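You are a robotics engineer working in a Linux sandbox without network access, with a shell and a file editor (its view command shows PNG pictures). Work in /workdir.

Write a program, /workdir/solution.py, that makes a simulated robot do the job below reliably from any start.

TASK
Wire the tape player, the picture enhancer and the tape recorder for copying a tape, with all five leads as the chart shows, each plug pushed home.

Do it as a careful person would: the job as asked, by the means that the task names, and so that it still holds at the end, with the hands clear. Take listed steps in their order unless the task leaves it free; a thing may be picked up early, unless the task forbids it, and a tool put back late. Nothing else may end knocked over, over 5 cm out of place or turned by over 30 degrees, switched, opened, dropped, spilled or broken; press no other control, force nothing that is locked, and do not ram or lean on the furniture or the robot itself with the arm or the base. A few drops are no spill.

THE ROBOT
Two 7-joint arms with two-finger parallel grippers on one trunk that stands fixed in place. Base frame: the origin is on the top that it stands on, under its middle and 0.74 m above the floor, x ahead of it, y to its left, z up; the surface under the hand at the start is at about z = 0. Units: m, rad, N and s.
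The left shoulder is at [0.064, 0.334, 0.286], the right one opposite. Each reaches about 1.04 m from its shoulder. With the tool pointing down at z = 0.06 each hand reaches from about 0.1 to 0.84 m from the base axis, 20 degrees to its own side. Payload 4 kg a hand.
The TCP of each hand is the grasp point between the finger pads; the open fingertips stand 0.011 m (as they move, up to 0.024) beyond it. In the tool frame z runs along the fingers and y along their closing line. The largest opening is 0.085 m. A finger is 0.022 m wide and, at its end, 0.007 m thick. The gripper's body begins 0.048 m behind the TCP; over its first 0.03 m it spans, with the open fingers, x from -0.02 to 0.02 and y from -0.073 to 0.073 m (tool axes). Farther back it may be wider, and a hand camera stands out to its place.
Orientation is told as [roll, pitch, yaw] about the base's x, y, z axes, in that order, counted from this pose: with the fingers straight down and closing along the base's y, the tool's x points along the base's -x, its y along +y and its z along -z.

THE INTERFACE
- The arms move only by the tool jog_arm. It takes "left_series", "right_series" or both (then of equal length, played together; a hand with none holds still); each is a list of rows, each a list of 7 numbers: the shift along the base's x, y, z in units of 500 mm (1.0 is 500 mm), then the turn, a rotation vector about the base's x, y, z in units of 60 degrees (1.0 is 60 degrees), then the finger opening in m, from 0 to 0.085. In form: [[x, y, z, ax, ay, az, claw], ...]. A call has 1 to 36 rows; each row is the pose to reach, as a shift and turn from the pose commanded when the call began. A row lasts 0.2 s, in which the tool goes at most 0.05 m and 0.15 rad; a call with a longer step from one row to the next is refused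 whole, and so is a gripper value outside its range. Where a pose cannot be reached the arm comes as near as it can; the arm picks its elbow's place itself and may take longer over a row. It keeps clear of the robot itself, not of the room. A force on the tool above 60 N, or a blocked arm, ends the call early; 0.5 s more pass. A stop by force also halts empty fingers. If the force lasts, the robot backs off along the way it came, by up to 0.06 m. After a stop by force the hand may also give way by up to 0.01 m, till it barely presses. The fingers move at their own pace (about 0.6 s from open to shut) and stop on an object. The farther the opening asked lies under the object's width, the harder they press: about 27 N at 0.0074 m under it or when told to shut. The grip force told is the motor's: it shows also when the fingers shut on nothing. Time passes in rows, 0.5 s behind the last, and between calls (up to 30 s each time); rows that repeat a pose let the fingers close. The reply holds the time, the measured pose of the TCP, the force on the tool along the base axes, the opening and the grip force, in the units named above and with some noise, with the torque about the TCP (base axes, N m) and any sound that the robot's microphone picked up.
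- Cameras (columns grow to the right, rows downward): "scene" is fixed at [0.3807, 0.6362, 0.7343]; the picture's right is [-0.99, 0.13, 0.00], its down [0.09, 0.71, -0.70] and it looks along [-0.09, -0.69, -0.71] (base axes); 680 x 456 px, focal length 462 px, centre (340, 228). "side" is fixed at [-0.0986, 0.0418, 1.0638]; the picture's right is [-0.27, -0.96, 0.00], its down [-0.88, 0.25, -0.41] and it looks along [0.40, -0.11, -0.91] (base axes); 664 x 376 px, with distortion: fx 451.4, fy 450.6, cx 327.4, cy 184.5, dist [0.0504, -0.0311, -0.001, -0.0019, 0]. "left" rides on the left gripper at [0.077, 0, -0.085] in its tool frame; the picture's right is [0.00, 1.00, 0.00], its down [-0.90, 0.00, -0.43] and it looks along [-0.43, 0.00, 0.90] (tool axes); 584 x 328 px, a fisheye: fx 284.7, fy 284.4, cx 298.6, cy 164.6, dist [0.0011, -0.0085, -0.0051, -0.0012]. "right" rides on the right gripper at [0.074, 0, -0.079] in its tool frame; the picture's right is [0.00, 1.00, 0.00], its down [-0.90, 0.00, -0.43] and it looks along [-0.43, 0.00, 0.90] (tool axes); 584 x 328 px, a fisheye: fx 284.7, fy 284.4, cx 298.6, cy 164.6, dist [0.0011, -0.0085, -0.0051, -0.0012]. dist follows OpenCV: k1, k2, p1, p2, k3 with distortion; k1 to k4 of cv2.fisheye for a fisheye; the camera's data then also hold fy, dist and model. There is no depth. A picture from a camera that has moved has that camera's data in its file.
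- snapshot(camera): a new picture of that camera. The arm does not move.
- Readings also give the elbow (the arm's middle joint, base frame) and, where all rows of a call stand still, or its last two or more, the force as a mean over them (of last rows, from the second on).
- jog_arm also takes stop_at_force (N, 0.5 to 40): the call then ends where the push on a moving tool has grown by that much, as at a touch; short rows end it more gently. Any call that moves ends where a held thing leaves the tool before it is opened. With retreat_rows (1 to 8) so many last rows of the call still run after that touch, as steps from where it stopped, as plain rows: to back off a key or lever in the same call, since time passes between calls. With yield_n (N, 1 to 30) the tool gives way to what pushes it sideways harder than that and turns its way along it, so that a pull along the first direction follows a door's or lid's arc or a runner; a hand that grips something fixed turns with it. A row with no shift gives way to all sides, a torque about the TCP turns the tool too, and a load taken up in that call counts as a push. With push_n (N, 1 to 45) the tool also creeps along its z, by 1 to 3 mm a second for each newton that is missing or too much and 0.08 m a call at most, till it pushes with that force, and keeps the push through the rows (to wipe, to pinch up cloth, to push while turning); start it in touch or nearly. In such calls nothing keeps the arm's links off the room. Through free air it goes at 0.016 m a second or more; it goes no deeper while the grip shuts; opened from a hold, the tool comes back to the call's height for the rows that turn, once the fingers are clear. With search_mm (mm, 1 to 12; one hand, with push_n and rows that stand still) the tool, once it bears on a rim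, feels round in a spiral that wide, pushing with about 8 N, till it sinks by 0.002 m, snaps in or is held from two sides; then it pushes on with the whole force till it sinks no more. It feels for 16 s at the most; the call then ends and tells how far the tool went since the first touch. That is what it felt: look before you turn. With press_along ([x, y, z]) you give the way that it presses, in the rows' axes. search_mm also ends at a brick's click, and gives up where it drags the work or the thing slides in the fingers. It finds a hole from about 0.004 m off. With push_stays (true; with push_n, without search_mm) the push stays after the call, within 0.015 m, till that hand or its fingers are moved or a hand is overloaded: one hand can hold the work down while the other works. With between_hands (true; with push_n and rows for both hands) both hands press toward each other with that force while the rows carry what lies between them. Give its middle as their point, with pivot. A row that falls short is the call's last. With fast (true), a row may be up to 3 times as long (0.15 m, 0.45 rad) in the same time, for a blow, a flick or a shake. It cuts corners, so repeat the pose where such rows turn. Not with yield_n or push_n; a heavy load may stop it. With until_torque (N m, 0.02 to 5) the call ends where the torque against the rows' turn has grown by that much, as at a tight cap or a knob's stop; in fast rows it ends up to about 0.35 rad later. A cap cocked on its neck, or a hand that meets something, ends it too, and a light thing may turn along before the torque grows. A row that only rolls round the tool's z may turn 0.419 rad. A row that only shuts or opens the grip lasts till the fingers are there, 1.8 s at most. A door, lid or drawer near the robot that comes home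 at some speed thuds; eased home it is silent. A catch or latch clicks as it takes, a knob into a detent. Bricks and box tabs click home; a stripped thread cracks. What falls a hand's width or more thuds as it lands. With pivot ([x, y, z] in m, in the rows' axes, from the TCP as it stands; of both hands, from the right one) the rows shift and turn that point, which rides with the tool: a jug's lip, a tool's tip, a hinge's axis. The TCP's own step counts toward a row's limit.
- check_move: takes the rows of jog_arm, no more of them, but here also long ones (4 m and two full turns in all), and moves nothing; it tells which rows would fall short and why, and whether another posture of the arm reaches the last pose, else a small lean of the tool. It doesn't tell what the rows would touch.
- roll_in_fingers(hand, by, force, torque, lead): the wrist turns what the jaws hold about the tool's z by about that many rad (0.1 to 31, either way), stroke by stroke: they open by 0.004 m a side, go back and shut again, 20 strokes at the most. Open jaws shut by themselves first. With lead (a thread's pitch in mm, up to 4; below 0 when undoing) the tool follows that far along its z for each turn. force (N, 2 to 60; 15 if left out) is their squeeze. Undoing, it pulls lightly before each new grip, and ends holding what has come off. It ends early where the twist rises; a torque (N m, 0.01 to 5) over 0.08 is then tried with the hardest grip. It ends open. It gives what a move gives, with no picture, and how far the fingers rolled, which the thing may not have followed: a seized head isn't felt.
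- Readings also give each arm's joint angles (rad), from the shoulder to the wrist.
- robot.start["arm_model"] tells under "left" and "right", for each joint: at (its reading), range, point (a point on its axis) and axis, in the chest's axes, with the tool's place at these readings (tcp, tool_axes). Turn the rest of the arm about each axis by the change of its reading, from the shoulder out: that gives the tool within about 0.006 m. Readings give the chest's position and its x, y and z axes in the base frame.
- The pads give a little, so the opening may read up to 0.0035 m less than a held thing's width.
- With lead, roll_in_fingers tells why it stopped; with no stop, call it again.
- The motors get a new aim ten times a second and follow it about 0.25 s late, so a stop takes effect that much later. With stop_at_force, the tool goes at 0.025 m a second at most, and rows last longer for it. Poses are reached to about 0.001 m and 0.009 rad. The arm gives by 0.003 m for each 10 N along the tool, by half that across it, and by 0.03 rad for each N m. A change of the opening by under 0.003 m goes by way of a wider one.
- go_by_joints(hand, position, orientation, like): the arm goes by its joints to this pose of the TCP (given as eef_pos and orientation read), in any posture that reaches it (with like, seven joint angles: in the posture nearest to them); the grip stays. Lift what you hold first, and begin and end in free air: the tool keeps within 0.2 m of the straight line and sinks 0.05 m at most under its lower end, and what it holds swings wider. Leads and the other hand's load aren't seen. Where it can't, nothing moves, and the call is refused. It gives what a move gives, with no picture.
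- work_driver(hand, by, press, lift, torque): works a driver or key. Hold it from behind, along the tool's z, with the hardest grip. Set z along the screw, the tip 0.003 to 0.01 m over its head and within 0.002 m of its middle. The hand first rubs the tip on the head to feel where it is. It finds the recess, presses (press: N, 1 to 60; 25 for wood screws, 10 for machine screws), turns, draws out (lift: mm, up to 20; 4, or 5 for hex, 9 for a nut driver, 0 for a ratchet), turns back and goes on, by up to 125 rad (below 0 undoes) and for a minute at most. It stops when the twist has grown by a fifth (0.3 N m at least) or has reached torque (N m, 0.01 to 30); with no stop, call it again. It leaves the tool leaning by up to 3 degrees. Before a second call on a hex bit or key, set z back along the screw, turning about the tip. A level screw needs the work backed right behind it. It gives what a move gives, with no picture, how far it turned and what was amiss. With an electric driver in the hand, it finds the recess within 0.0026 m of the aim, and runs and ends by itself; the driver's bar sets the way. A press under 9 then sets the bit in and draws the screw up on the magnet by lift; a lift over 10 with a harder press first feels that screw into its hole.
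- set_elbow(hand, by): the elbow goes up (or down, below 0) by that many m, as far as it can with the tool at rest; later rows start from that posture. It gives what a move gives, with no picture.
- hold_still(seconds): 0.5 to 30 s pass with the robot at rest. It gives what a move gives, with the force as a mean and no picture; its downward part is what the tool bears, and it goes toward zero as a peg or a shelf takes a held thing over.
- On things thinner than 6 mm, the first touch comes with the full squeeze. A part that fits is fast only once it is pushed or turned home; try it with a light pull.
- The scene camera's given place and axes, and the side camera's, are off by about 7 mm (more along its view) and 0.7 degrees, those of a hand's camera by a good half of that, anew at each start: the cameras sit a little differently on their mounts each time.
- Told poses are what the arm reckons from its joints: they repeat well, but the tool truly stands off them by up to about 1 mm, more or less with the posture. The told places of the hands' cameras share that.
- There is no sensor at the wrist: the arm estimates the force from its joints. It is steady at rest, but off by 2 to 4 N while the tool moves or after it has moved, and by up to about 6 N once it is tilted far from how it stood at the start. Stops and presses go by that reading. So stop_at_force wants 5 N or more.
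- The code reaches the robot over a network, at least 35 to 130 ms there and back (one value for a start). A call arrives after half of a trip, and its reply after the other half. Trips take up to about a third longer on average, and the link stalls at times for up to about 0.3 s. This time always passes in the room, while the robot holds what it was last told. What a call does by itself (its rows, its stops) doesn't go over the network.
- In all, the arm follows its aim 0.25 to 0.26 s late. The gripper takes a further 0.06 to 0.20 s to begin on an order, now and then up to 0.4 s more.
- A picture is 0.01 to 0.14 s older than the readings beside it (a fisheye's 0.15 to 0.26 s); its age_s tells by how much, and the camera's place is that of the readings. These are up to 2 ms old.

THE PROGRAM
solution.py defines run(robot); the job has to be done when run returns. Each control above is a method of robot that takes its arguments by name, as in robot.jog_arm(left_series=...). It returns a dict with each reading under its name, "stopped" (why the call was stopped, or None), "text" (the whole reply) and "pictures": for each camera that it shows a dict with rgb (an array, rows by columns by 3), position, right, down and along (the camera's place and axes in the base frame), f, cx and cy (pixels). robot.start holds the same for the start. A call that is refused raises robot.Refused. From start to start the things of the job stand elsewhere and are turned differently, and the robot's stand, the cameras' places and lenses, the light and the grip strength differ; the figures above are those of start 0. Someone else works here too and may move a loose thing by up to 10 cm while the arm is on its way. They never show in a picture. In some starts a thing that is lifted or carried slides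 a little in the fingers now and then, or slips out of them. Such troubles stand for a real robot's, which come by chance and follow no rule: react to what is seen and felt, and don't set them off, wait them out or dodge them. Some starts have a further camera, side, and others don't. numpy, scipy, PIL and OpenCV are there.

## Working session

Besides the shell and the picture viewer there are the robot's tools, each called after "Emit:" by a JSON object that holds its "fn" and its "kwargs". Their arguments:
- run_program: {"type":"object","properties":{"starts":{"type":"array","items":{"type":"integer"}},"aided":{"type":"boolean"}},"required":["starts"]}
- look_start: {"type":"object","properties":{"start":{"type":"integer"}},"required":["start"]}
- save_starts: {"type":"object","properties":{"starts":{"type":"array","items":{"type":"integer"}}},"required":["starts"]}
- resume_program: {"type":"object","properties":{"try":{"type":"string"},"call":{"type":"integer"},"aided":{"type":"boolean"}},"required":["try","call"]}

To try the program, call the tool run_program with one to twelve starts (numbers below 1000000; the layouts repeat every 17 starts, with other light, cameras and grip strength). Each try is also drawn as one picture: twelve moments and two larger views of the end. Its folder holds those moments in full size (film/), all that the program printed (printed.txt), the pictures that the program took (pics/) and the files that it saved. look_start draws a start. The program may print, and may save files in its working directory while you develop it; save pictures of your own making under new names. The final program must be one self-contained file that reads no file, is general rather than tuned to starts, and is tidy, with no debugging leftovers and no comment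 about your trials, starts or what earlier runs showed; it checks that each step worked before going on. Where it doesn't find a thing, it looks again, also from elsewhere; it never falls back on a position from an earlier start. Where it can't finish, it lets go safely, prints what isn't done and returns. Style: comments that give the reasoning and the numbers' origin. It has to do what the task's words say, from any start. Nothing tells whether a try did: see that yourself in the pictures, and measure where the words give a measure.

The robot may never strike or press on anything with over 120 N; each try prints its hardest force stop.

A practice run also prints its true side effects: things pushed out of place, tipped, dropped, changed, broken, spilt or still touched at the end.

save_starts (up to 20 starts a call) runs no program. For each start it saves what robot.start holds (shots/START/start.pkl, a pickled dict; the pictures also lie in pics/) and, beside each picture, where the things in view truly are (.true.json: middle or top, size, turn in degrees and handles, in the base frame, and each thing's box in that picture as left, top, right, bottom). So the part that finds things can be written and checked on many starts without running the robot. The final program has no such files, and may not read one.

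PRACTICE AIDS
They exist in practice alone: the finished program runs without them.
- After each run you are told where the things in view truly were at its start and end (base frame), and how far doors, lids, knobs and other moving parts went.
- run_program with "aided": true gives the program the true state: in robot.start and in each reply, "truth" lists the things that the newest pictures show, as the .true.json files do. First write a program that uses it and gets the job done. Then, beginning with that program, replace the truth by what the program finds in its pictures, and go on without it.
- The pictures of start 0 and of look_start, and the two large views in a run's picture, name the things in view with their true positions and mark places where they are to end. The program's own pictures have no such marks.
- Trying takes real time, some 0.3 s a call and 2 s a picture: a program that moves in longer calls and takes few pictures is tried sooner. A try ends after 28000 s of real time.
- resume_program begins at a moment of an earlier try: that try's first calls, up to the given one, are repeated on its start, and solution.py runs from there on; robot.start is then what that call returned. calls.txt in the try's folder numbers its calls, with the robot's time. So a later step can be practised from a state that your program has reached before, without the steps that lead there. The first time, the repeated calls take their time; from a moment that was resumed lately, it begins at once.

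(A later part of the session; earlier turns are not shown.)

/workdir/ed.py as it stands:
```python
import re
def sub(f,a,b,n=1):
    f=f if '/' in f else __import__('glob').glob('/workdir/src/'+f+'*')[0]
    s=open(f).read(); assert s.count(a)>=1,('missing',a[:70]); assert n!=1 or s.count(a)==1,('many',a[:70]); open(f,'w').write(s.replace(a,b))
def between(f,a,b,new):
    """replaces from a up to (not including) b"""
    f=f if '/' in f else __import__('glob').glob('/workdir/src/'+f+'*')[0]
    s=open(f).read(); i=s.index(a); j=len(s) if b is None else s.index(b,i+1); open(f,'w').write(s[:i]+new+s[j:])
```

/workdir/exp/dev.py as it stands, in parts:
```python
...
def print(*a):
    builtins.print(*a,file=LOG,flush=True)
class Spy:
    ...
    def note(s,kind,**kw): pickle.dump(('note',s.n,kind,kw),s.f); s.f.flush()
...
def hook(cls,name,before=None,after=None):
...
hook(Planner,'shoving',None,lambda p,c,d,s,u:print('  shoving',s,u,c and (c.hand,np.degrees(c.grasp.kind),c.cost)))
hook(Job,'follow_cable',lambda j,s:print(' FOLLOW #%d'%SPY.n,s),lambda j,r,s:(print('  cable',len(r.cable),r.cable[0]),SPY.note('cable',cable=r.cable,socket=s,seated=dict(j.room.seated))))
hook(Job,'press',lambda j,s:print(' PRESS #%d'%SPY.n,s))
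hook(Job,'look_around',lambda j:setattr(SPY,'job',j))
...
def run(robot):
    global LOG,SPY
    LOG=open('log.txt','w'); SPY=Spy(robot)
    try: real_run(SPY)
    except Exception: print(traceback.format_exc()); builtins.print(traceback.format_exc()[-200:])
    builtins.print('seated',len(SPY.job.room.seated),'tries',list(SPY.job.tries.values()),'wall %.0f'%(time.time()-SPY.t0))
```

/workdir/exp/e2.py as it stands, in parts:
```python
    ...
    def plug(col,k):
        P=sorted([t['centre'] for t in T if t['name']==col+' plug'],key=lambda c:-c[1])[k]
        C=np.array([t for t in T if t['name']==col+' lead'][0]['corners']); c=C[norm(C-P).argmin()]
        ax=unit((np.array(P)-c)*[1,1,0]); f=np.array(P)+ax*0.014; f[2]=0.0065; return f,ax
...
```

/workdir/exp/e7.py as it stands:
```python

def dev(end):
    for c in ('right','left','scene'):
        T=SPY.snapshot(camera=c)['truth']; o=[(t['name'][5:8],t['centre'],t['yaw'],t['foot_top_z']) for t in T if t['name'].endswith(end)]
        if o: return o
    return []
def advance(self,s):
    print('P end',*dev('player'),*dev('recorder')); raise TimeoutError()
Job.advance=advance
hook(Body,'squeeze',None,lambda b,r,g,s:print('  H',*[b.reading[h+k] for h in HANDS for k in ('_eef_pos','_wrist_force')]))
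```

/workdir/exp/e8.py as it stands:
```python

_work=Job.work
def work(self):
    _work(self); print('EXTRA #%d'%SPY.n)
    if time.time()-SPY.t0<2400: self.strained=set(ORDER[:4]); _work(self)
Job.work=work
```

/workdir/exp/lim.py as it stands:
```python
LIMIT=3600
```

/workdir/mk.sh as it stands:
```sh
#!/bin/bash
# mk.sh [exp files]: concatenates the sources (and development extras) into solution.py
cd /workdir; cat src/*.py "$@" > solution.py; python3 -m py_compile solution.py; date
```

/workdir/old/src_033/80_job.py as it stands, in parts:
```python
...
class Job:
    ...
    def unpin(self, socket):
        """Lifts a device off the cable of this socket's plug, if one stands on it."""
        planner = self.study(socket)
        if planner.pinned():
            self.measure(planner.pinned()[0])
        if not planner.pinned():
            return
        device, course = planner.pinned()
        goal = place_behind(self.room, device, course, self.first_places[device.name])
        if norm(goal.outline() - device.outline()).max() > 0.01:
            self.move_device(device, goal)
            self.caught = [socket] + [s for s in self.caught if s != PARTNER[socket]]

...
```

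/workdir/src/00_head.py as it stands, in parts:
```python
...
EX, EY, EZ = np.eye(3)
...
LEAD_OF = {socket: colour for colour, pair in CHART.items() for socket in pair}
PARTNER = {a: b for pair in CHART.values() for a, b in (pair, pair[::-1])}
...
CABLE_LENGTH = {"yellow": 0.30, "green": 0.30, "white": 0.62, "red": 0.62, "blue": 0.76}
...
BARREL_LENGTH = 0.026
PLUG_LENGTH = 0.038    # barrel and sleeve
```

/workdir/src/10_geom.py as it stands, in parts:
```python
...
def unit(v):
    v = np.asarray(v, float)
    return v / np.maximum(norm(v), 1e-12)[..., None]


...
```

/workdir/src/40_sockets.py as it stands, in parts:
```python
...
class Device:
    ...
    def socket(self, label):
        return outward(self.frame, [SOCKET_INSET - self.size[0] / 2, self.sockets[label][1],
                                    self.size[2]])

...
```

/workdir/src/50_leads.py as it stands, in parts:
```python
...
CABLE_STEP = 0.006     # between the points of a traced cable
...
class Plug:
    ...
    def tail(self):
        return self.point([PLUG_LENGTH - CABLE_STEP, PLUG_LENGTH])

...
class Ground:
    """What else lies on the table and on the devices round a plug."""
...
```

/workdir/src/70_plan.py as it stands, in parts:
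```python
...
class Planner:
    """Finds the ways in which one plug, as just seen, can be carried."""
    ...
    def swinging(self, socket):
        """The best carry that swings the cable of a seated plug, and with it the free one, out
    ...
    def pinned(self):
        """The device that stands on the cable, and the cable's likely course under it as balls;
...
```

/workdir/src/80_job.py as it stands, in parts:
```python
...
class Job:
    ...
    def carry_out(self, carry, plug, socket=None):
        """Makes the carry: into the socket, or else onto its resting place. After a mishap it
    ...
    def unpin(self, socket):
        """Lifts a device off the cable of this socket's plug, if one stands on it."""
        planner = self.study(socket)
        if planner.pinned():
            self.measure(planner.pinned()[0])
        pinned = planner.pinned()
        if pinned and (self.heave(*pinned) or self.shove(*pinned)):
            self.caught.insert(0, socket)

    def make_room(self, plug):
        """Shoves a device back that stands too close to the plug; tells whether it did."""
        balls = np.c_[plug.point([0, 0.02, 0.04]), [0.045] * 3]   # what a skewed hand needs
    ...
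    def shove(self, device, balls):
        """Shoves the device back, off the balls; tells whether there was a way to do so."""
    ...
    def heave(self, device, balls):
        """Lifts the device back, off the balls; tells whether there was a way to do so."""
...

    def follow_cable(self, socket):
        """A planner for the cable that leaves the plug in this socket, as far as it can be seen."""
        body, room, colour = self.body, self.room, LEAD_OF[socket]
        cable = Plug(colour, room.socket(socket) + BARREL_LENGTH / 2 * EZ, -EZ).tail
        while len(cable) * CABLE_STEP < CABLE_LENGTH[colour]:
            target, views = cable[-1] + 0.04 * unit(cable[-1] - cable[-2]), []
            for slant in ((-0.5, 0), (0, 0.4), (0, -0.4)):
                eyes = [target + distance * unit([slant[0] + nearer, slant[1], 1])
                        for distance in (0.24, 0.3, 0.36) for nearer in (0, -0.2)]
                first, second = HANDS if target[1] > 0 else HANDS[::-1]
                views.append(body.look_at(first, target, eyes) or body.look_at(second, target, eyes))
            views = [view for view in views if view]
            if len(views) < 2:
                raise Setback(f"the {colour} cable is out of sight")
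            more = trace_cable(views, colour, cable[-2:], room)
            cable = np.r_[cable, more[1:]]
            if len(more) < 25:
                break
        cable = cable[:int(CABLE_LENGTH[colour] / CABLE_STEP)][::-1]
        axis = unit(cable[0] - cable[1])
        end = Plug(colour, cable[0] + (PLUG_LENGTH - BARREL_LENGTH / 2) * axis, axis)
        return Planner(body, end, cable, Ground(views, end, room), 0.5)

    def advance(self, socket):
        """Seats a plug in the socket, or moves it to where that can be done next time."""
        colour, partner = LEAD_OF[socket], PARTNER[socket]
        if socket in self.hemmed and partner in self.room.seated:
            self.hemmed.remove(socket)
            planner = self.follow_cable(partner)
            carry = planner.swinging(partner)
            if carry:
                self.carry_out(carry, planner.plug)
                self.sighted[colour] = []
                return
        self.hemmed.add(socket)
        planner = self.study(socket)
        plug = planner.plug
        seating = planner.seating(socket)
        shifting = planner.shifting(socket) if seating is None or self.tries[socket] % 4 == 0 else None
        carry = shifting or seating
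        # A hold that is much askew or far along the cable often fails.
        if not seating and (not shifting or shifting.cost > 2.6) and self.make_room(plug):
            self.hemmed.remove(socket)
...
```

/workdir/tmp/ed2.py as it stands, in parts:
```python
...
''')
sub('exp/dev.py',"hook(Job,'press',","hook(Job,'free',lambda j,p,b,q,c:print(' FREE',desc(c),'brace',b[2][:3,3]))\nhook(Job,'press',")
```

```bash
cd /workdir; for s in 16 33 50 67; do echo S$s; grep -E "^P |HEAVE|SHOVE|shoving|UNPIN|  now|Setback|blocked|Error" runs/035_start$s/log.txt | cut -c1-220; done; grep " shove " runs/035_start16/log.txt | cut -c1-200
```

```text
S16
 UNPIN #14 ('player', 'SOUND 1')
 HEAVE #23 player [0.5135 0.2243 0.0252] [ 0.542   0.2342 -0.1144]
  now True [ 0.5438  0.2383 -0.17  ]
 UNPIN #42 ('player', 'SOUND 1')
 UNPIN #48 ('recorder', 'SOUND 1')
 HEAVE #61 enhancer [ 0.4748 -0.017  -0.0384] [ 0.4889 -0.0162 -0.0733]
  now True [ 0.498   0.0016 -0.1338]
 UNPIN #83 ('recorder', 'SOUND 1')
P end ('rec', [0.517, -0.256, 0.038], -89.0, [0.0, 0.075])
    print('P end',*dev('player'),*dev('recorder')); raise TimeoutError()
TimeoutError
S33
 UNPIN #14 ('player', 'SOUND 1')
 HEAVE #23 player [0.5141 0.2229 0.024 ] [ 0.5465  0.2314 -0.0982]
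  now True [ 0.5482  0.2341 -0.1525]
 UNPIN #42 ('player', 'SOUND 1')
 UNPIN #48 ('recorder', 'SOUND 1')
 HEAVE #61 enhancer [ 0.4759 -0.0179 -0.038 ] [ 0.4919 -0.0179 -0.0554]
  now True [ 0.4996 -0.0011 -0.1226]
 UNPIN #83 ('recorder', 'SOUND 1')
P end ('rec', [0.517, -0.256, 0.038], -89.0, [0.0, 0.075])
    print('P end',*dev('player'),*dev('recorder')); raise TimeoutError()
TimeoutError
S50
 UNPIN #14 ('player', 'SOUND 1')
 HEAVE #23 player [0.5146 0.2236 0.0248] [ 0.5468  0.2311 -0.0799]
  now True [ 0.5488  0.2354 -0.131 ]
 UNPIN #42 ('player', 'SOUND 1')
 UNPIN #48 ('recorder', 'SOUND 1')
P end
    print('P end',*dev('player'),*dev('recorder')); raise TimeoutError()
TimeoutError
S67
 UNPIN #14 ('player', 'SOUND 1')
 HEAVE #23 player [0.514  0.2237 0.0237] [ 0.5463  0.2322 -0.0985]
  now True [ 0.5484  0.236  -0.1469]
 UNPIN #42 ('player', 'SOUND 1')
 UNPIN #48 ('recorder', 'SOUND 1')
P end
    print('P end',*dev('player'),*dev('recorder')); raise TimeoutError()
TimeoutError
```

```bash
cd /workdir && export OMP_NUM_THREADS=1 OPENBLAS_NUM_THREADS=1; python3 - <<'E'
from ed import *
between('80','    def follow_cable','        while len(cable)','''    def follow_cable(self, colour, cable):
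        """The cable traced on as far as it can be seen, and the last pictures of it."""
        body, room, views = self.body, self.room, []
''')
between('80','''        cable = cable[:int(CABLE_LENGTH''','''    def advance''','''        return cable[:int(CABLE_LENGTH[colour] / CABLE_STEP)], views

    def swing_out(self, socket):
        """Swings the lead that stands in this socket out onto the table; tells whether it did."""
        seated = Plug(LEAD_OF[socket], self.room.socket(socket) + BARREL_LENGTH / 2 * EZ, -EZ)
        cable, views = self.follow_cable(seated.colour, seated.tail)
        axis = unit(cable[-1] - cable[-2])
        free = Plug(seated.colour, cable[-1] + (PLUG_LENGTH - BARREL_LENGTH / 2) * axis, axis)
        planner = Planner(self.body, free, cable[::-1], Ground(views, free, self.room), 0.5)
        carry = planner.swinging(socket)
        if carry:
            self.carry_out(carry, free)
            self.sighted[free.colour] = []
        return carry is not None

''')
between('80','''        colour, partner = LEAD_OF[socket], PARTNER[socket]
        if socket in self.hemmed''','''        self.hemmed.add(socket)''','''        if socket in self.hemmed and PARTNER[socket] in self.room.seated:
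            self.hemmed.remove(socket)
            if self.swing_out(PARTNER[socket]):
                return
''')
sub('80','''        if planner.pinned():
            self.measure''','''        if not planner.pinned():
            planner.cable, _ = self.follow_cable(planner.plug.colour, np.r_[planner.plug.tail[:1], planner.cable])
        if planner.pinned():
            self.measure''')
sub('80','''        if pinned and (self.heave(*pinned) or self.shove(*pinned)):''','''        # The enhancer is light enough to tip up under a shove.
        if pinned and (pinned[0].name != "enhancer" and self.heave(*pinned) or self.shove(*pinned)):''')
between('exp/dev.py',"hook(Job,'follow_cable'","hook(Job,'press'","""hook(Job,'follow_cable',None,lambda j,r,c,s:(print('  cable',len(s),len(r[0]),r[0][-1]),SPY.note('cable',cable=r[0],seated=dict(j.room.seated))))
hook(Job,'swing_out',lambda j,s:print(' FOLLOW #%d'%SPY.n,s))
""")
sub('exp/dev.py',"except Exception: print(traceback.format_exc()); builtins.print(traceback.format_exc()[-200:])","except Exception: print(traceback.format_exc()); builtins.print(traceback.format_exc().strip().split('\\n')[-1])")
E
./mk.sh exp/dev.py exp/lim.py exp/e7.py
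```

```text
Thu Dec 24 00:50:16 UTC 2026
```

Emit:
{"fn": "run_program", "kwargs": {"starts": [16,50], "aided": true}}

```text
start 16: the program ran to its end; ended at 231 s after 154 calls; force stops 0; side effects: none; picture: runs/036_start16/film.png
truly, at the start (base frame, m): yellow lead middle [0.362, 0.202, 0.002]; yellow plug middle [0.372, 0.374, 0.007], turned 0.0 degrees; yellow plug middle [0.353, 0.031, 0.007], turned 2.0 degrees; green lead middle [0.36, -0.263, 0.002]; green plug middle [0.376, -0.092, 0.007], turned 0.0 degrees; green plug middle [0.344, -0.434, 0.007], turned -2.0 degrees; white lead middle [0.421, 0.119, 0.002]; white plug middle [0.448, 0.45, 0.007], turned 174.0 degrees; white plug middle [0.394, -0.211, 0.006], turned -3.0 degrees; red lead middle [0.249, 0.045, 0.002]; red plug middle [0.296, 0.372, 0.006], turned -11.0 degrees; red plug middle [0.192, -0.278, 0.007], turned 173.0 degrees; blue lead middle [0.238, -0.08, 0.003]; blue plug middle [0.219, 0.312, 0.007], turned 160.0 degrees; blue plug middle [0.299, -0.472, 0.006], turned 6.0 degrees; tape recorder middle [0.517, -0.256, 0.038], turned -89.0 degrees
truly, at the end (base frame, m): yellow lead middle [0.362, 0.202, 0.002]; yellow plug middle [0.372, 0.374, 0.007], turned 0.0 degrees; yellow plug middle [0.353, 0.031, 0.007], turned 2.0 degrees; green lead middle [0.36, -0.263, 0.002]; green plug middle [0.376, -0.092, 0.007], turned 0.0 degrees; green plug middle [0.344, -0.434, 0.007], turned -2.0 degrees; white lead middle [0.421, 0.119, 0.002]; white plug middle [0.447, 0.45, 0.007], turned 34.0 degrees; white plug middle [0.393, -0.211, 0.007], turned -2.0 degrees; red lead middle [0.249, 0.045, 0.002]; red plug middle [0.296, 0.372, 0.006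], turned -11.0 degrees; red plug middle [0.192, -0.278, 0.007], turned 173.0 degrees; blue lead middle [0.238, -0.08, 0.003]; blue plug middle [0.219, 0.312, 0.007], turned 160.0 degrees; blue plug middle [0.299, -0.472, 0.006], turned 6.0 degrees; tape player middle [0.544, 0.237, 0.038], turned -99.0 degrees
TimeoutError
seated 0 tries [1, 0, 0, 0, 0, 0, 0, 0, 0, 0] wall 599

start 50: the program ran to its end; ended at 249 s after 158 calls; force stops 0; side effects: none; picture: runs/036_start50/film.png
truly, at the start (base frame, m): yellow lead middle [0.362, 0.202, 0.002]; yellow plug middle [0.372, 0.374, 0.007], turned 0.0 degrees; yellow plug middle [0.353, 0.031, 0.007], turned 2.0 degrees; green lead middle [0.36, -0.263, 0.002]; green plug middle [0.376, -0.092, 0.007], turned 0.0 degrees; green plug middle [0.344, -0.434, 0.007], turned -2.0 degrees; white lead middle [0.421, 0.119, 0.002]; white plug middle [0.448, 0.45, 0.007], turned 174.0 degrees; white plug middle [0.394, -0.211, 0.006], turned -3.0 degrees; red lead middle [0.249, 0.045, 0.002]; red plug middle [0.296, 0.372, 0.006], turned -11.0 degrees; red plug middle [0.192, -0.278, 0.007], turned 173.0 degrees; blue lead middle [0.238, -0.08, 0.003]; blue plug middle [0.219, 0.312, 0.007], turned 160.0 degrees; blue plug middle [0.299, -0.472, 0.006], turned 6.0 degrees; tape recorder middle [0.517, -0.256, 0.038], turned -89.0 degrees
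truly, at the end (base frame, m): yellow lead middle [0.362, 0.202, 0.002]; yellow plug middle [0.372, 0.374, 0.007], turned 0.0 degrees; yellow plug middle [0.353, 0.031, 0.007], turned 2.0 degrees; green lead middle [0.36, -0.263, 0.002]; green plug middle [0.376, -0.092, 0.007], turned 0.0 degrees; green plug middle [0.344, -0.434, 0.007], turned -2.0 degrees; white lead middle [0.421, 0.119, 0.002]; white plug middle [0.447, 0.45, 0.007], turned 98.0 degrees; white plug middle [0.393, -0.211, 0.007], turned -2.0 degrees; red lead middle [0.249, 0.045, 0.002]; red plug middle [0.296, 0.372, 0.006], turned -11.0 degrees; red plug middle [0.192, -0.278, 0.007], turned 173.0 degrees; blue lead middle [0.238, -0.08, 0.003]; blue plug middle [0.219, 0.312, 0.007], turned 160.0 degrees; tape player middle [0.544, 0.235, 0.038], turned -98.0 degrees; picture enhancer middle [0.491, -0.018, 0.03], turned -95.0 degrees
TimeoutError
seated 0 tries [1, 0, 0, 0, 0, 0, 0, 0, 0, 0] wall 641
```

```bash
cd /workdir; for s in 16 50; do echo S$s; grep -E "^P |HEAVE|SHOVE|shoving|UNPIN|  now|Setback|blocked|Error|cable " runs/036_start$s/log.txt | grep -v ' jog \| go_ ' | cut -c1-220; done; grep " shove " runs/036_start16/log.txt | cut -c1-200
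```

```text
S16
 UNPIN #14 ('player', 'SOUND 1')
 HEAVE #23 player [0.5138 0.224  0.0258] [ 0.5461  0.2326 -0.0963]
  now True [ 0.5463  0.2371 -0.1497]
 UNPIN #42 ('player', 'SOUND 1')
  cable 34 103 [ 0.398  -0.1492  0.003 ]
 SHOVE #81 enhancer [ 0.477  -0.0172 -0.0383] [ 0.4909 -0.018  -0.0732]
  shoving [ 0.4175 -0.0024  0.032 ] [0.0145 0.0013 0.014 ] ('right', array([ 0., 72.,  0.]), np.float64(0.114327350994225))
  now True [ 0.4916 -0.0177 -0.0869]
 UNPIN #91 ('player', 'SOUND 1')
  cable 33 103 [ 0.3982 -0.159   0.0047]
 UNPIN #126 ('recorder', 'SOUND 1')
  cable 36 103 [0.4416 0.3973 0.002 ]
P end ('pla', [0.544, 0.237, 0.038], -99.0, [0.0, 0.075])
    print('P end',*dev('player'),*dev('recorder')); raise TimeoutError()
TimeoutError
S50
 UNPIN #14 ('player', 'SOUND 1')
 HEAVE #23 player [0.5146 0.223  0.0247] [ 0.5469  0.2316 -0.0975]
  now True [ 0.5471  0.2337 -0.1479]
 UNPIN #42 ('player', 'SOUND 1')
  cable 34 68 [0.4202 0.0546 0.002 ]
 SHOVE #75 enhancer [ 0.4753 -0.0168 -0.0364] [ 0.4912 -0.0177 -0.0713]
  shoving [ 0.4157 -0.0036  0.032 ] [0.0165 0.0012 0.014 ] ('right', array([ 0.    , 72.    , 57.2958]), np.float64(0.11203947616411043))
  now True [ 0.4919 -0.0175 -0.0869]
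 UNPIN #85 ('player', 'SOUND 1')
  cable 33 103 [ 0.3989 -0.1566  0.0032]
 UNPIN #121 ('recorder', 'SOUND 1')
  cable 13 103 [0.4419 0.399  0.0023]
P end ('pla', [0.544, 0.235, 0.038], -98.0, [0.0, 0.075])
    print('P end',*dev('player'),*dev('recorder')); raise TimeoutError()
TimeoutError
       #83 131.4 shove jog right [0.3682, -0.001, 0.11] F [-0.31, 1.59, -2.15] gap 0.0
       #84 135.4 shove jog right [0.3947, -0.0014, 0.0588] F [-0.4, 0.7, -0.5] gap 0.0
       #85 137.0 shove jog right [0.4093, 0.0011, 0.0645] F [-11.7, 0.0, -0.7] gap 0.0
       #86 138.0 shove jog right [0.4128, -0.0004, 0.0657] F [-12.3, 0.9, -0.9] gap 0.0
       #87 140.0 shove jog right [0.3751, -0.0018, 0.1104] F [-1.7, -0.3, -1.2] gap 0.0
       #88 141.2 shove jog right [0.375, -0.0018, 0.1103] F [-1.52, -0.19, -0.89] gap 0.0239
       #89 142.7 shove jog right [0.4722, -0.0213, 0.2247] F [-0.1, -1.0, -0.1] gap 0.0239
       #90 143.5 shove jog right [0.472, -0.0212, 0.2247] F [-0.33, -0.9, -0.23] gap 0.0239
```

```bash
cd /workdir && export OMP_NUM_THREADS=1 OPENBLAS_NUM_THREADS=1; python3 - <<'E'
from ed import *
sub('80','''            self.caught.insert(0, socket)
''','''            self.caught.insert(0, socket)
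        elif len(planner.cable) * CABLE_STEP > 0.9 * CABLE_LENGTH[planner.plug.colour]:
            self.caught = [s for s in self.caught if s != PARTNER[socket]]   # all of it was seen
''')
E
./mk.sh exp/dev.py exp/lim.py exp/e8.py
```

```text
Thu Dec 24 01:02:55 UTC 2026
```

Emit:
{"fn": "run_program", "kwargs": {"starts": [53,54,55,60,61,62,63,65,66,30,16,64], "aided": true}}

```text
start 53: the program ran to its end; ended at 1193 s after 484 calls; force stops 0; side effects: none; picture: runs/037_start53/film.png
truly, at the start (base frame, m): yellow lead middle [0.29, 0.216, 0.002]; yellow plug middle [0.273, 0.387, 0.007], turned 9.0 degrees; yellow plug middle [0.306, 0.045, 0.007], turned 10.0 degrees; green lead middle [0.267, -0.177, 0.002]; green plug middle [0.256, -0.005, 0.007], turned 9.0 degrees; green plug middle [0.277, -0.348, 0.007], turned 7.0 degrees; white lead middle [0.202, 0.007, 0.002]; white plug middle [0.198, 0.339, 0.007], turned 8.0 degrees; white plug middle [0.205, -0.324, 0.006], turned 2.0 degrees; red lead middle [0.227, 0.082, 0.002]; red plug middle [0.215, 0.414, 0.007], turned 5.0 degrees; red plug middle [0.239, -0.249, 0.007], turned 10.0 degrees; blue lead middle [0.157, 0.026, 0.002]; blue plug middle [0.144, 0.43, 0.007], turned 10.0 degrees; blue plug middle [0.17, -0.378, 0.006], turned 3.0 degrees; tape recorder middle [0.424, -0.194, 0.038], turned -89.0 degrees
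truly, at the end (base frame, m): yellow lead middle [0.413, 0.109, 0.167]; yellow plug middle [0.402, 0.178, 0.089], turned -121.0 degrees; yellow plug middle [0.385, 0.062, 0.075], turned -32.0 degrees; green lead middle [0.342, -0.071, 0.155]; green plug middle [0.385, 0.001, 0.074], turned 165.0 degrees; green plug middle [0.369, -0.121, 0.089], turned -84.0 degrees; white lead middle [0.341, 0.046, 0.072]; white plug middle [0.396, 0.277, 0.089], turned -29.0 degrees; white plug middle [0.371, -0.171, 0.09], turned -54.0 degrees; red lead middle [0.323, 0.022, 0.086]; red plug middle [0.399, 0.228, 0.089], turned -127.0 degrees; red plug middle [0.371, -0.22, 0.089], turned -117.0 degrees; blue lead middle [0.322, 0.031, 0.071]; blue plug middle [0.392, 0.327, 0.087], turned -92.0 degrees; blue plug middle [0.373, -0.27, 0.087], turned -124.0 degrees
seated 10 tries [2, 3, 1, 1, 6, 1, 1, 1, 2, 5] wall 2717

start 54: the program ran to its end; ended at 1084 s after 502 calls; force stops 0; side effects: none; picture: runs/037_start54/film.png
truly, at the start (base frame, m): yellow lead middle [0.404, 0.018, 0.031]; yellow plug middle [0.348, 0.167, 0.007], turned -167.0 degrees; yellow plug middle [0.527, -0.07, 0.067], turned 73.0 degrees; green lead middle [0.408, -0.378, 0.002]; green plug middle [0.39, -0.209, 0.007], turned 4.0 degrees; green plug middle [0.451, -0.544, 0.006], turned 19.0 degrees; white lead middle [0.315, -0.039, 0.002]; white plug middle [0.298, 0.293, 0.007], turned 11.0 degrees; white plug middle [0.335, -0.37, 0.006], turned 5.0 degrees; red lead middle [0.254, -0.216, 0.002]; red plug middle [0.195, 0.11, 0.007], turned 12.0 degrees; red plug middle [0.312, -0.543, 0.007], turned 18.0 degrees; blue lead middle [0.365, -0.258, 0.004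]; blue plug middle [0.322, 0.11, 0.008], turned -76.0 degrees; blue plug middle [0.36, -0.656, 0.007], turned 6.0 degrees; wiring chart middle [0.68, -0.078, 0.186], turned -90.0 degrees
truly, at the end (base frame, m): yellow lead middle [0.433, -0.012, 0.095]; yellow plug middle [0.466, 0.027, 0.089], turned -109.0 degrees; yellow plug middle [0.469, -0.077, 0.074], turned -179.0 degrees; green lead middle [0.448, -0.204, 0.169]; green plug middle [0.469, -0.137, 0.074], turned 127.0 degrees; green plug middle [0.445, -0.28, 0.089], turned -97.0 degrees; white lead middle [0.406, -0.094, 0.069]; white plug middle [0.468, 0.127, 0.089], turned -99.0 degrees; white plug middle [0.453, -0.329, 0.089], turned -73.0 degrees; red lead middle [0.413, -0.15, 0.083]; red plug middle [0.467, 0.076, 0.089], turned -87.0 degrees; red plug middle [0.461, -0.379, 0.089], turned -117.0 degrees; blue lead middle [0.42, -0.138, 0.076]; blue plug middle [0.469, 0.177, 0.087], turned -43.0 degrees; blue plug middle [0.468, -0.428, 0.087], turned -176.0 degrees
seated 10 tries [1, 1, 2, 3, 2, 1, 1, 1, 1, 1] wall 2629

start 55: the program ran to its end; ended at 1185 s after 515 calls; force stops 1, the hardest at 60 N; side effects: none; picture: runs/037_start55/film.png
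truly, at the start (base frame, m): yellow lead middle [0.375, 0.257, 0.002]; yellow plug middle [0.374, 0.428, 0.007], turned 4.0 degrees; yellow plug middle [0.376, 0.085, 0.007], turned 5.0 degrees; green lead middle [0.338, -0.253, 0.002]; green plug middle [0.354, -0.082, 0.007], turned 1.0 degrees; green plug middle [0.322, -0.423, 0.007], turned 1.0 degrees; white lead middle [0.308, 0.075, 0.003]; white plug middle [0.311, 0.404, 0.006], turned 2.0 degrees; white plug middle [0.232, -0.242, 0.007], turned 152.0 degrees; red lead middle [0.313, -0.016, 0.003]; red plug middle [0.295, 0.312, 0.006], turned 5.0 degrees; red plug middle [0.352, -0.342, 0.007], turned -151.0 degrees; blue lead middle [0.235, 0.015, 0.002]; blue plug middle [0.211, 0.418, 0.007], turned 12.0 degrees; blue plug middle [0.259, -0.389, 0.006], turned 5.0 degrees; tape player middle [0.499, 0.231, 0.038], turned -88.0 degrees
truly, at the end (base frame, m): yellow lead middle [0.42, 0.076, 0.123]; yellow plug middle [0.449, 0.154, 0.089], turned -101.0 degrees; yellow plug middle [0.477, 0.02, 0.075], turned 63.0 degrees; green lead middle [0.456, -0.105, 0.084]; green plug middle [0.483, -0.04, 0.074], turned 48.0 degrees; green plug middle [0.47, -0.161, 0.089], turned -93.0 degrees; white lead middle [0.411, 0.012, 0.064]; white plug middle [0.445, 0.254, 0.089], turned -91.0 degrees; white plug middle [0.471, -0.21, 0.091], turned -87.0 degrees; red lead middle [0.427, -0.019, 0.069]; red plug middle [0.448, 0.204, 0.089], turned -98.0 degrees; red plug middle [0.472, -0.261, 0.089], turned -166.0 degrees; blue lead middle [0.402, -0.003, 0.068]; blue plug middle [0.443, 0.304, 0.087], turned -110.0 degrees; blue plug middle [0.473, -0.311, 0.087], turned -64.0 degrees
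seated 10 tries [2, 1, 3, 2, 1, 1, 1, 5, 1, 1] wall 2669

start 60: the program ran to its end; ended at 765 s after 320 calls; force stops 0; side effects: none; picture: runs/037_start60/film.png
truly, at the start (base frame, m): yellow lead middle [0.36, 0.13, 0.002]; yellow plug middle [0.394, 0.296, 0.007], turned -21.0 degrees; yellow plug middle [0.357, -0.041, 0.007], turned 4.0 degrees; green lead middle [0.326, -0.28, 0.003]; green plug middle [0.352, -0.113, 0.007], turned -82.0 degrees; green plug middle [0.34, -0.449, 0.007], turned 130.0 degrees; white lead middle [0.34, 0.072, 0.002]; white plug middle [0.342, 0.404, 0.007], turned -2.0 degrees; white plug middle [0.341, -0.26, 0.006], turned 1.0 degrees; red lead middle [0.289, -0.004, 0.002]; red plug middle [0.303, 0.327, 0.007], turned 0.0 degrees; red plug middle [0.275, -0.335, 0.007], turned 4.0 degrees; blue lead middle [0.215, -0.087, 0.002]; blue plug middle [0.227, 0.317, 0.007], turned 7.0 degrees; blue plug middle [0.202, -0.491, 0.006], turned -1.0 degrees; tape player middle [0.498, 0.175, 0.038], turned -92.0 degrees
truly, at the end (base frame, m): yellow lead middle [0.432, 0.03, 0.168]; yellow plug middle [0.443, 0.101, 0.089], turned -31.0 degrees; yellow plug middle [0.438, -0.029, 0.074], turned 48.0 degrees; green lead middle [0.448, -0.153, 0.17]; green plug middle [0.442, -0.089, 0.074], turned 68.0 degrees; green plug middle [0.465, -0.225, 0.089], turned -66.0 degrees; white lead middle [0.411, -0.031, 0.086]; white plug middle [0.446, 0.201, 0.089], turned -101.0 degrees; white plug middle [0.465, -0.275, 0.089], turned 141.0 degrees; red lead middle [0.412, -0.081, 0.068]; red plug middle [0.444, 0.151, 0.089], turned -102.0 degrees; red plug middle [0.465, -0.324, 0.089],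 turned 143.0 degrees; blue lead middle [0.414, -0.063, 0.069]; blue plug middle [0.447, 0.251, 0.087], turned -102.0 degrees; blue plug middle [0.465, -0.375, 0.087], turned -112.0 degrees
seated 10 tries [2, 1, 1, 1, 1, 1, 1, 1, 1, 1] wall 1826

start 61: the program ran to its end; ended at 789 s after 341 calls; force stops 0; side effects: none; picture: runs/037_start61/film.png
truly, at the start (base frame, m): yellow lead middle [0.37, 0.25, 0.002]; yellow plug middle [0.37, 0.422, 0.007], turned 3.0 degrees; yellow plug middle [0.37, 0.078, 0.007], turned 4.0 degrees; green lead middle [0.361, -0.157, 0.002]; green plug middle [0.342, 0.014, 0.007], turned 18.0 degrees; green plug middle [0.375, -0.328, 0.007], turned 7.0 degrees; white lead middle [0.339, 0.124, 0.002]; white plug middle [0.285, 0.451, 0.007], turned -172.0 degrees; white plug middle [0.397, -0.203, 0.007], turned 8.0 degrees; red lead middle [0.247, 0.029, 0.002]; red plug middle [0.193, 0.356, 0.007], turned 12.0 degrees; red plug middle [0.3, -0.299, 0.007], turned 17.0 degrees; blue lead middle [0.309, -0.078, 0.002]; blue plug middle [0.295, 0.326, 0.007], turned 10.0 degrees; blue plug middle [0.323, -0.481, 0.006], turned 3.0 degrees; tape recorder middle [0.52, -0.202, 0.038], turned -89.0 degrees
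truly, at the end (base frame, m): yellow lead middle [0.468, 0.127, 0.167]; yellow plug middle [0.446, 0.201, 0.089], turned -17.0 degrees; yellow plug middle [0.46, 0.066, 0.074], turned -90.0 degrees; green lead middle [0.468, -0.057, 0.17]; green plug middle [0.458, 0.006, 0.074], turned 80.0 degrees; green plug middle [0.487, -0.128, 0.09], turned -66.0 degrees; white lead middle [0.42, 0.057, 0.068]; white plug middle [0.459, 0.299, 0.089], turned -82.0 degrees; white plug middle [0.488, -0.177, 0.089], turned -69.0 degrees; red lead middle [0.425, 0.015, 0.078]; red plug middle [0.452, 0.25, 0.089], turned -98.0 degrees; red plug middle [0.488, -0.227, 0.089], turned -124.0 degrees; blue lead middle [0.429, 0.036, 0.071]; blue plug middle [0.465, 0.349, 0.087], turned -93.0 degrees; blue plug middle [0.489, -0.278, 0.087], turned -128.0 degrees
seated 10 tries [1, 2, 1, 1, 1, 2, 1, 1, 1, 1] wall 1788

start 62: the program ran to its end; ended at 693 s after 301 calls; force stops 0; side effects: none; picture: runs/037_start62/film.png
truly, at the start (base frame, m): yellow lead middle [0.371, 0.212, 0.002]; yellow plug middle [0.363, 0.383, 0.007], turned 6.0 degrees; yellow plug middle [0.38, 0.04, 0.007], turned 8.0 degrees; green lead middle [0.346, -0.175, 0.002]; green plug middle [0.338, -0.004, 0.007], turned 9.0 degrees; green plug middle [0.355, -0.347, 0.007], turned 7.0 degrees; white lead middle [0.309, 0.059, 0.002]; white plug middle [0.292, 0.39, 0.007], turned 17.0 degrees; white plug middle [0.325, -0.272, 0.006], turned 4.0 degrees; red lead middle [0.219, 0.01, 0.002]; red plug middle [0.164, 0.336, 0.007], turned 13.0 degrees; red plug middle [0.282, -0.315, 0.007], turned 6.0 degrees; blue lead middle [0.252, -0.109, 0.003]; blue plug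 middle [0.21, 0.275, 0.006], turned 31.0 degrees; blue plug middle [0.202, -0.503, 0.006], turned 176.0 degrees; tape player middle [0.512, 0.226, 0.038], turned -90.0 degrees
truly, at the end (base frame, m): yellow lead middle [0.439, 0.073, 0.105]; yellow plug middle [0.46, 0.151, 0.089], turned -112.0 degrees; yellow plug middle [0.465, 0.015, 0.074], turned 118.0 degrees; green lead middle [0.419, -0.113, 0.158]; green plug middle [0.465, -0.045, 0.074], turned 94.0 degrees; green plug middle [0.435, -0.177, 0.089], turned -65.0 degrees; white lead middle [0.4, 0.007, 0.066]; white plug middle [0.459, 0.25, 0.089], turned -84.0 degrees; white plug middle [0.435, -0.227, 0.089], turned -83.0 degrees; red lead middle [0.398, -0.033, 0.063]; red plug middle [0.46, 0.2, 0.09], turned -111.0 degrees; red plug middle [0.436, -0.277, 0.089], turned -117.0 degrees; blue lead middle [0.402, -0.014, 0.07]; blue plug middle [0.459, 0.301, 0.087], turned -90.0 degrees; blue plug middle [0.436, -0.327, 0.087], turned -124.0 degrees
seated 10 tries [1, 1, 1, 1, 1, 1, 1, 1, 1, 1] wall 1758

start 63: the program ran to its end; ended at 784 s after 345 calls; force stops 0; side effects: none; picture: runs/037_start63/film.png
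truly, at the start (base frame, m): yellow lead middle [0.363, 0.226, 0.002]; yellow plug middle [0.353, 0.397, 0.007], turned 7.0 degrees; yellow plug middle [0.373, 0.054, 0.007], turned 8.0 degrees; green lead middle [0.388, -0.181, 0.002]; green plug middle [0.393, -0.009, 0.007], turned 3.0 degrees; green plug middle [0.382, -0.352, 0.007], turned 2.0 degrees; white lead middle [0.318, 0.107, 0.002]; white plug middle [0.312, 0.438, 0.007], turned 8.0 degrees; white plug middle [0.325, -0.225, 0.006], turned 2.0 degrees; red lead middle [0.221, 0.012, 0.003]; red plug middle [0.258, 0.341, 0.006], turned -4.0 degrees; red plug middle [0.192, -0.317, 0.006], turned 177.0 degrees; blue lead middle [0.2, -0.066, 0.002]; blue plug middle [0.136, 0.328, 0.007], turned 12.0 degrees; blue plug middle [0.225, -0.457, 0.006], turned -14.0 degrees; tape recorder middle [0.509, -0.233, 0.038], turned -94.0 degrees
truly, at the end (base frame, m): yellow lead middle [0.427, 0.088, 0.112]; yellow plug middle [0.465, 0.145, 0.089], turned -95.0 degrees; yellow plug middle [0.462, 0.036, 0.074], turned 119.0 degrees; green lead middle [0.45, -0.09, 0.169]; green plug middle [0.463, -0.024, 0.074], turned 129.0 degrees; green plug middle [0.464, -0.161, 0.089], turned -84.0 degrees; white lead middle [0.409, 0.016, 0.061]; white plug middle [0.465, 0.245, 0.089], turned -101.0 degrees; white plug middle [0.465, -0.211, 0.089], turned -70.0 degrees; red lead middle [0.41, -0.028, 0.062]; red plug middle [0.465, 0.195, 0.089], turned -95.0 degrees; red plug middle [0.466, -0.261, 0.089], turned -116.0 degrees; blue lead middle [0.418, -0.007, 0.068]; blue plug middle [0.465, 0.295, 0.087], turned -98.0 degrees; blue plug middle [0.467, -0.311, 0.087], turned -99.0 degrees
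seated 10 tries [1, 1, 3, 1, 1, 1, 1, 1, 2, 1] wall 1840

start 65: the program ran to its end; ended at 814 s after 337 calls; force stops 0; side effects: none; picture: runs/037_start65/film.png
truly, at the start (base frame, m): yellow lead middle [0.303, 0.319, 0.002]; yellow plug middle [0.315, 0.491, 0.007], turned -1.0 degrees; yellow plug middle [0.292, 0.148, 0.007], turned 1.0 degrees; green lead middle [0.306, -0.152, 0.002]; green plug middle [0.352, 0.013, 0.007], turned -10.0 degrees; green plug middle [0.261, -0.318, 0.007], turned -12.0 degrees; white lead middle [0.255, 0.18, 0.002]; white plug middle [0.262, 0.511, 0.007], turned 6.0 degrees; white plug middle [0.248, -0.152, 0.006], turned 0.0 degrees; red lead middle [0.231, 0.006, 0.002]; red plug middle [0.238, 0.337, 0.007], turned 1.0 degrees; red plug middle [0.224, -0.326, 0.007], turned 6.0 degrees; blue lead middle [0.188, 0.019, 0.002]; blue plug middle [0.234, 0.42, 0.007], turned 2.0 degrees; blue plug middle [0.142, -0.382, 0.006], turned -6.0 degrees; tape player middle [0.46, 0.318, 0.038], turned -89.0 degrees
truly, at the end (base frame, m): yellow lead middle [0.421, 0.204, 0.106]; yellow plug middle [0.41, 0.242, 0.09], turned 24.0 degrees; yellow plug middle [0.438, 0.108, 0.074], turned -7.0 degrees; green lead middle [0.401, -0.017, 0.089]; green plug middle [0.451, 0.05, 0.074], turned 136.0 degrees; green plug middle [0.411, -0.084, 0.089], turned -72.0 degrees; white lead middle [0.397, 0.101, 0.079]; white plug middle [0.407, 0.342, 0.089], turned -157.0 degrees; white plug middle [0.412, -0.134, 0.089], turned -32.0 degrees; red lead middle [0.377, 0.051, 0.068]; red plug middle [0.408, 0.291, 0.089], turned -100.0 degrees; red plug middle [0.413, -0.184, 0.089], turned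 -79.0 degrees; blue lead middle [0.37, 0.077, 0.069]; blue plug middle [0.406, 0.392, 0.087], turned -88.0 degrees; blue plug middle [0.414, -0.234, 0.087], turned -143.0 degrees
seated 10 tries [1, 1, 1, 1, 1, 2, 1, 1, 1, 1] wall 1954

start 66: the program ran to its end; ended at 1160 s after 466 calls; force stops 0; side effects: none; picture: runs/037_start66/film.png
truly, at the start (base frame, m): yellow lead middle [0.331, 0.181, 0.002]; yellow plug middle [0.327, 0.353, 0.007], turned 4.0 degrees; yellow plug middle [0.334, 0.009, 0.007], turned 6.0 degrees; green lead middle [0.26, -0.286, 0.002]; green plug middle [0.241, -0.117, 0.007], turned 8.0 degrees; green plug middle [0.277, -0.456, 0.007], turned 4.0 degrees; white lead middle [0.276, -0.061, 0.003]; white plug middle [0.282, 0.268, 0.006], turned 171.0 degrees; white plug middle [0.285, -0.391, 0.006], turned 3.0 degrees; red lead middle [0.263, -0.152, 0.003]; red plug middle [0.293, 0.175, 0.006], turned -2.0 degrees; red plug middle [0.236, -0.473, 0.006], turned -167.0 degrees; blue lead middle [0.216, -0.016, 0.002]; blue plug middle [0.238, 0.387, 0.007], turned 5.0 degrees; blue plug middle [0.194, -0.42, 0.006], turned -2.0 degrees; wiring chart middle [0.618, -0.051, 0.186], turned -92.0 degrees
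truly, at the end (base frame, m): yellow lead middle [0.399, 0.036, 0.167]; yellow plug middle [0.387, 0.1, 0.089], turned -61.0 degrees; yellow plug middle [0.442, -0.025, 0.074], turned -3.0 degrees; green lead middle [0.464, -0.171, 0.113]; green plug middle [0.455, -0.083, 0.075], turned -60.0 degrees; green plug middle [0.39, -0.21, 0.089], turned -174.0 degrees; white lead middle [0.35, -0.032, 0.073]; white plug middle [0.387, 0.2, 0.089], turned 66.0 degrees; white plug middle [0.388, -0.26, 0.089], turned 125.0 degrees; red lead middle [0.404, -0.096, 0.125]; red plug middle [0.387, 0.149, 0.09], turned -159.0 degrees; red plug middle [0.387, -0.31, 0.089], turned -7.0 degrees; blue lead middle [0.343, -0.048, 0.077]; blue plug middle [0.387, 0.25, 0.087], turned -127.0 degrees; blue plug middle [0.386, -0.36, 0.087], turned -149.0 degrees
seated 10 tries [2, 5, 1, 1, 2, 2, 2, 1, 1, 3] wall 2721

start 30: the program ran to its end; ended at 976 s after 440 calls; force stops 0; side effects: none; picture: runs/037_start30/film.png
truly, at the start (base frame, m): yellow lead middle [0.32, 0.084, 0.007]; yellow plug middle [0.342, 0.254, 0.006], turned -7.0 degrees; yellow plug middle [0.284, -0.084, 0.007], turned 170.0 degrees; green lead middle [0.334, -0.156, 0.004]; green plug middle [0.288, 0.009, 0.006], turned 19.0 degrees; green plug middle [0.364, -0.325, 0.006], turned -171.0 degrees; white lead middle [0.364, -0.101, 0.003]; white plug middle [0.293, 0.223, 0.006], turned 7.0 degrees; white plug middle [0.423, -0.426, 0.007], turned 50.0 degrees; red lead middle [0.335, 0.074, 0.002]; red plug middle [0.383, 0.4, 0.007], turned -5.0 degrees; red plug middle [0.28, -0.25, 0.007], turned 173.0 degrees; blue lead middle [0.269, 0.023, 0.002]; blue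 plug middle [0.264, 0.427, 0.007], turned 8.0 degrees; blue plug middle [0.275, -0.381, 0.006], turned 2.0 degrees; tape recorder middle [0.5, -0.255, 0.038], turned -90.0 degrees
truly, at the end (base frame, m): yellow lead middle [0.441, 0.068, 0.093]; yellow plug middle [0.442, 0.142, 0.089], turned -35.0 degrees; yellow plug middle [0.476, 0.014, 0.074], turned 142.0 degrees; green lead middle [0.443, -0.102, 0.093]; green plug middle [0.475, -0.045, 0.074], turned -44.0 degrees; green plug middle [0.456, -0.183, 0.09], turned -79.0 degrees; white lead middle [0.431, -0.002, 0.084]; white plug middle [0.452, 0.241, 0.089], turned 50.0 degrees; white plug middle [0.458, -0.234, 0.09], turned 170.0 degrees; red lead middle [0.43, -0.028, 0.091]; red plug middle [0.447, 0.192, 0.089], turned -27.0 degrees; red plug middle [0.46, -0.283, 0.089], turned -134.0 degrees; blue lead middle [0.416, -0.011, 0.076]; blue plug middle [0.457, 0.291, 0.087], turned -112.0 degrees; blue plug middle [0.463, -0.333, 0.087], turned -10.0 degrees
seated 10 tries [1, 3, 1, 1, 1, 2, 1, 1, 2, 1] wall 2296

start 16: the program ran to its end; ended at 892 s after 413 calls; force stops 0; side effects: none; picture: runs/037_start16/film.png
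truly, at the start (base frame, m): yellow lead middle [0.362, 0.202, 0.002]; yellow plug middle [0.372, 0.374, 0.007], turned 0.0 degrees; yellow plug middle [0.353, 0.031, 0.007], turned 2.0 degrees; green lead middle [0.36, -0.263, 0.002]; green plug middle [0.376, -0.092, 0.007], turned 0.0 degrees; green plug middle [0.344, -0.434, 0.007], turned -2.0 degrees; white lead middle [0.421, 0.119, 0.002]; white plug middle [0.448, 0.45, 0.007], turned 174.0 degrees; white plug middle [0.394, -0.211, 0.006], turned -3.0 degrees; red lead middle [0.249, 0.045, 0.002]; red plug middle [0.296, 0.372, 0.006], turned -11.0 degrees; red plug middle [0.192, -0.278, 0.007], turned 173.0 degrees; blue lead middle [0.238, -0.08, 0.003]; blue plug middle [0.219, 0.312, 0.007], turned 160.0 degrees; blue plug middle [0.299, -0.472, 0.006], turned 6.0 degrees; tape recorder middle [0.517, -0.256, 0.038], turned -89.0 degrees
truly, at the end (base frame, m): yellow lead middle [0.482, 0.087, 0.168]; yellow plug middle [0.479, 0.174, 0.09], turned -108.0 degrees; yellow plug middle [0.475, 0.012, 0.074], turned -82.0 degrees; green lead middle [0.436, -0.143, 0.122]; green plug middle [0.473, -0.048, 0.074], turned 128.0 degrees; green plug middle [0.463, -0.182, 0.089], turned -61.0 degrees; white lead middle [0.443, 0.027, 0.086]; white plug middle [0.495, 0.271, 0.089], turned -107.0 degrees; white plug middle [0.464, -0.231, 0.089], turned -169.0 degrees; red lead middle [0.44, -0.022, 0.075]; red plug middle [0.487, 0.221, 0.09], turned -113.0 degrees; red plug middle [0.464, -0.282, 0.089], turned -102.0 degrees; blue lead middle [0.437, -0.002, 0.077]; blue plug middle [0.504, 0.321, 0.087], turned -105.0 degrees; blue plug middle [0.465, -0.332, 0.087], turned -56.0 degrees
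seated 10 tries [1, 1, 1, 1, 1, 2, 1, 1, 1, 1] wall 2024

start 64: the program ran to its end; ended at 864 s after 379 calls; force stops 0; side effects: none; picture: runs/037_start64/film.png
truly, at the start (base frame, m): yellow lead middle [0.32, 0.084, 0.007]; yellow plug middle [0.342, 0.254, 0.006], turned -7.0 degrees; yellow plug middle [0.284, -0.084, 0.007], turned 170.0 degrees; green lead middle [0.334, -0.156, 0.004]; green plug middle [0.288, 0.009, 0.006], turned 19.0 degrees; green plug middle [0.364, -0.325, 0.006], turned -171.0 degrees; white lead middle [0.364, -0.101, 0.003]; white plug middle [0.293, 0.223, 0.006], turned 7.0 degrees; white plug middle [0.423, -0.426, 0.007], turned 50.0 degrees; red lead middle [0.335, 0.074, 0.002]; red plug middle [0.383, 0.4, 0.007], turned -5.0 degrees; red plug middle [0.28, -0.25, 0.007], turned 173.0 degrees; blue lead middle [0.269, 0.023, 0.002]; blue plug middle [0.264, 0.427, 0.007], turned 8.0 degrees; blue plug middle [0.275, -0.381, 0.006], turned 2.0 degrees; tape player middle [0.502, 0.211, 0.038], turned -96.0 degrees
truly, at the end (base frame, m): yellow lead middle [0.467, 0.06, 0.168]; yellow plug middle [0.442, 0.142, 0.089], turned -41.0 degrees; yellow plug middle [0.478, 0.015, 0.075], turned -174.0 degrees; green lead middle [0.457, -0.109, 0.169]; green plug middle [0.475, -0.045, 0.074], turned 22.0 degrees; green plug middle [0.451, -0.185, 0.09], turned -69.0 degrees; white lead middle [0.454, 0.001, 0.12]; white plug middle [0.451, 0.241, 0.089], turned -162.0 degrees; white plug middle [0.454, -0.235, 0.089], turned 10.0 degrees; red lead middle [0.44, -0.031, 0.098]; red plug middle [0.447, 0.192, 0.09], turned -23.0 degrees; red plug middle [0.457, -0.285, 0.089], turned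 -117.0 degrees; blue lead middle [0.412, -0.02, 0.072]; blue plug middle [0.457, 0.291, 0.087], turned -96.0 degrees; blue plug middle [0.46, -0.335, 0.087], turned -138.0 degrees
seated 10 tries [1, 1, 1, 1, 1, 2, 1, 1, 1, 1] wall 2005
```

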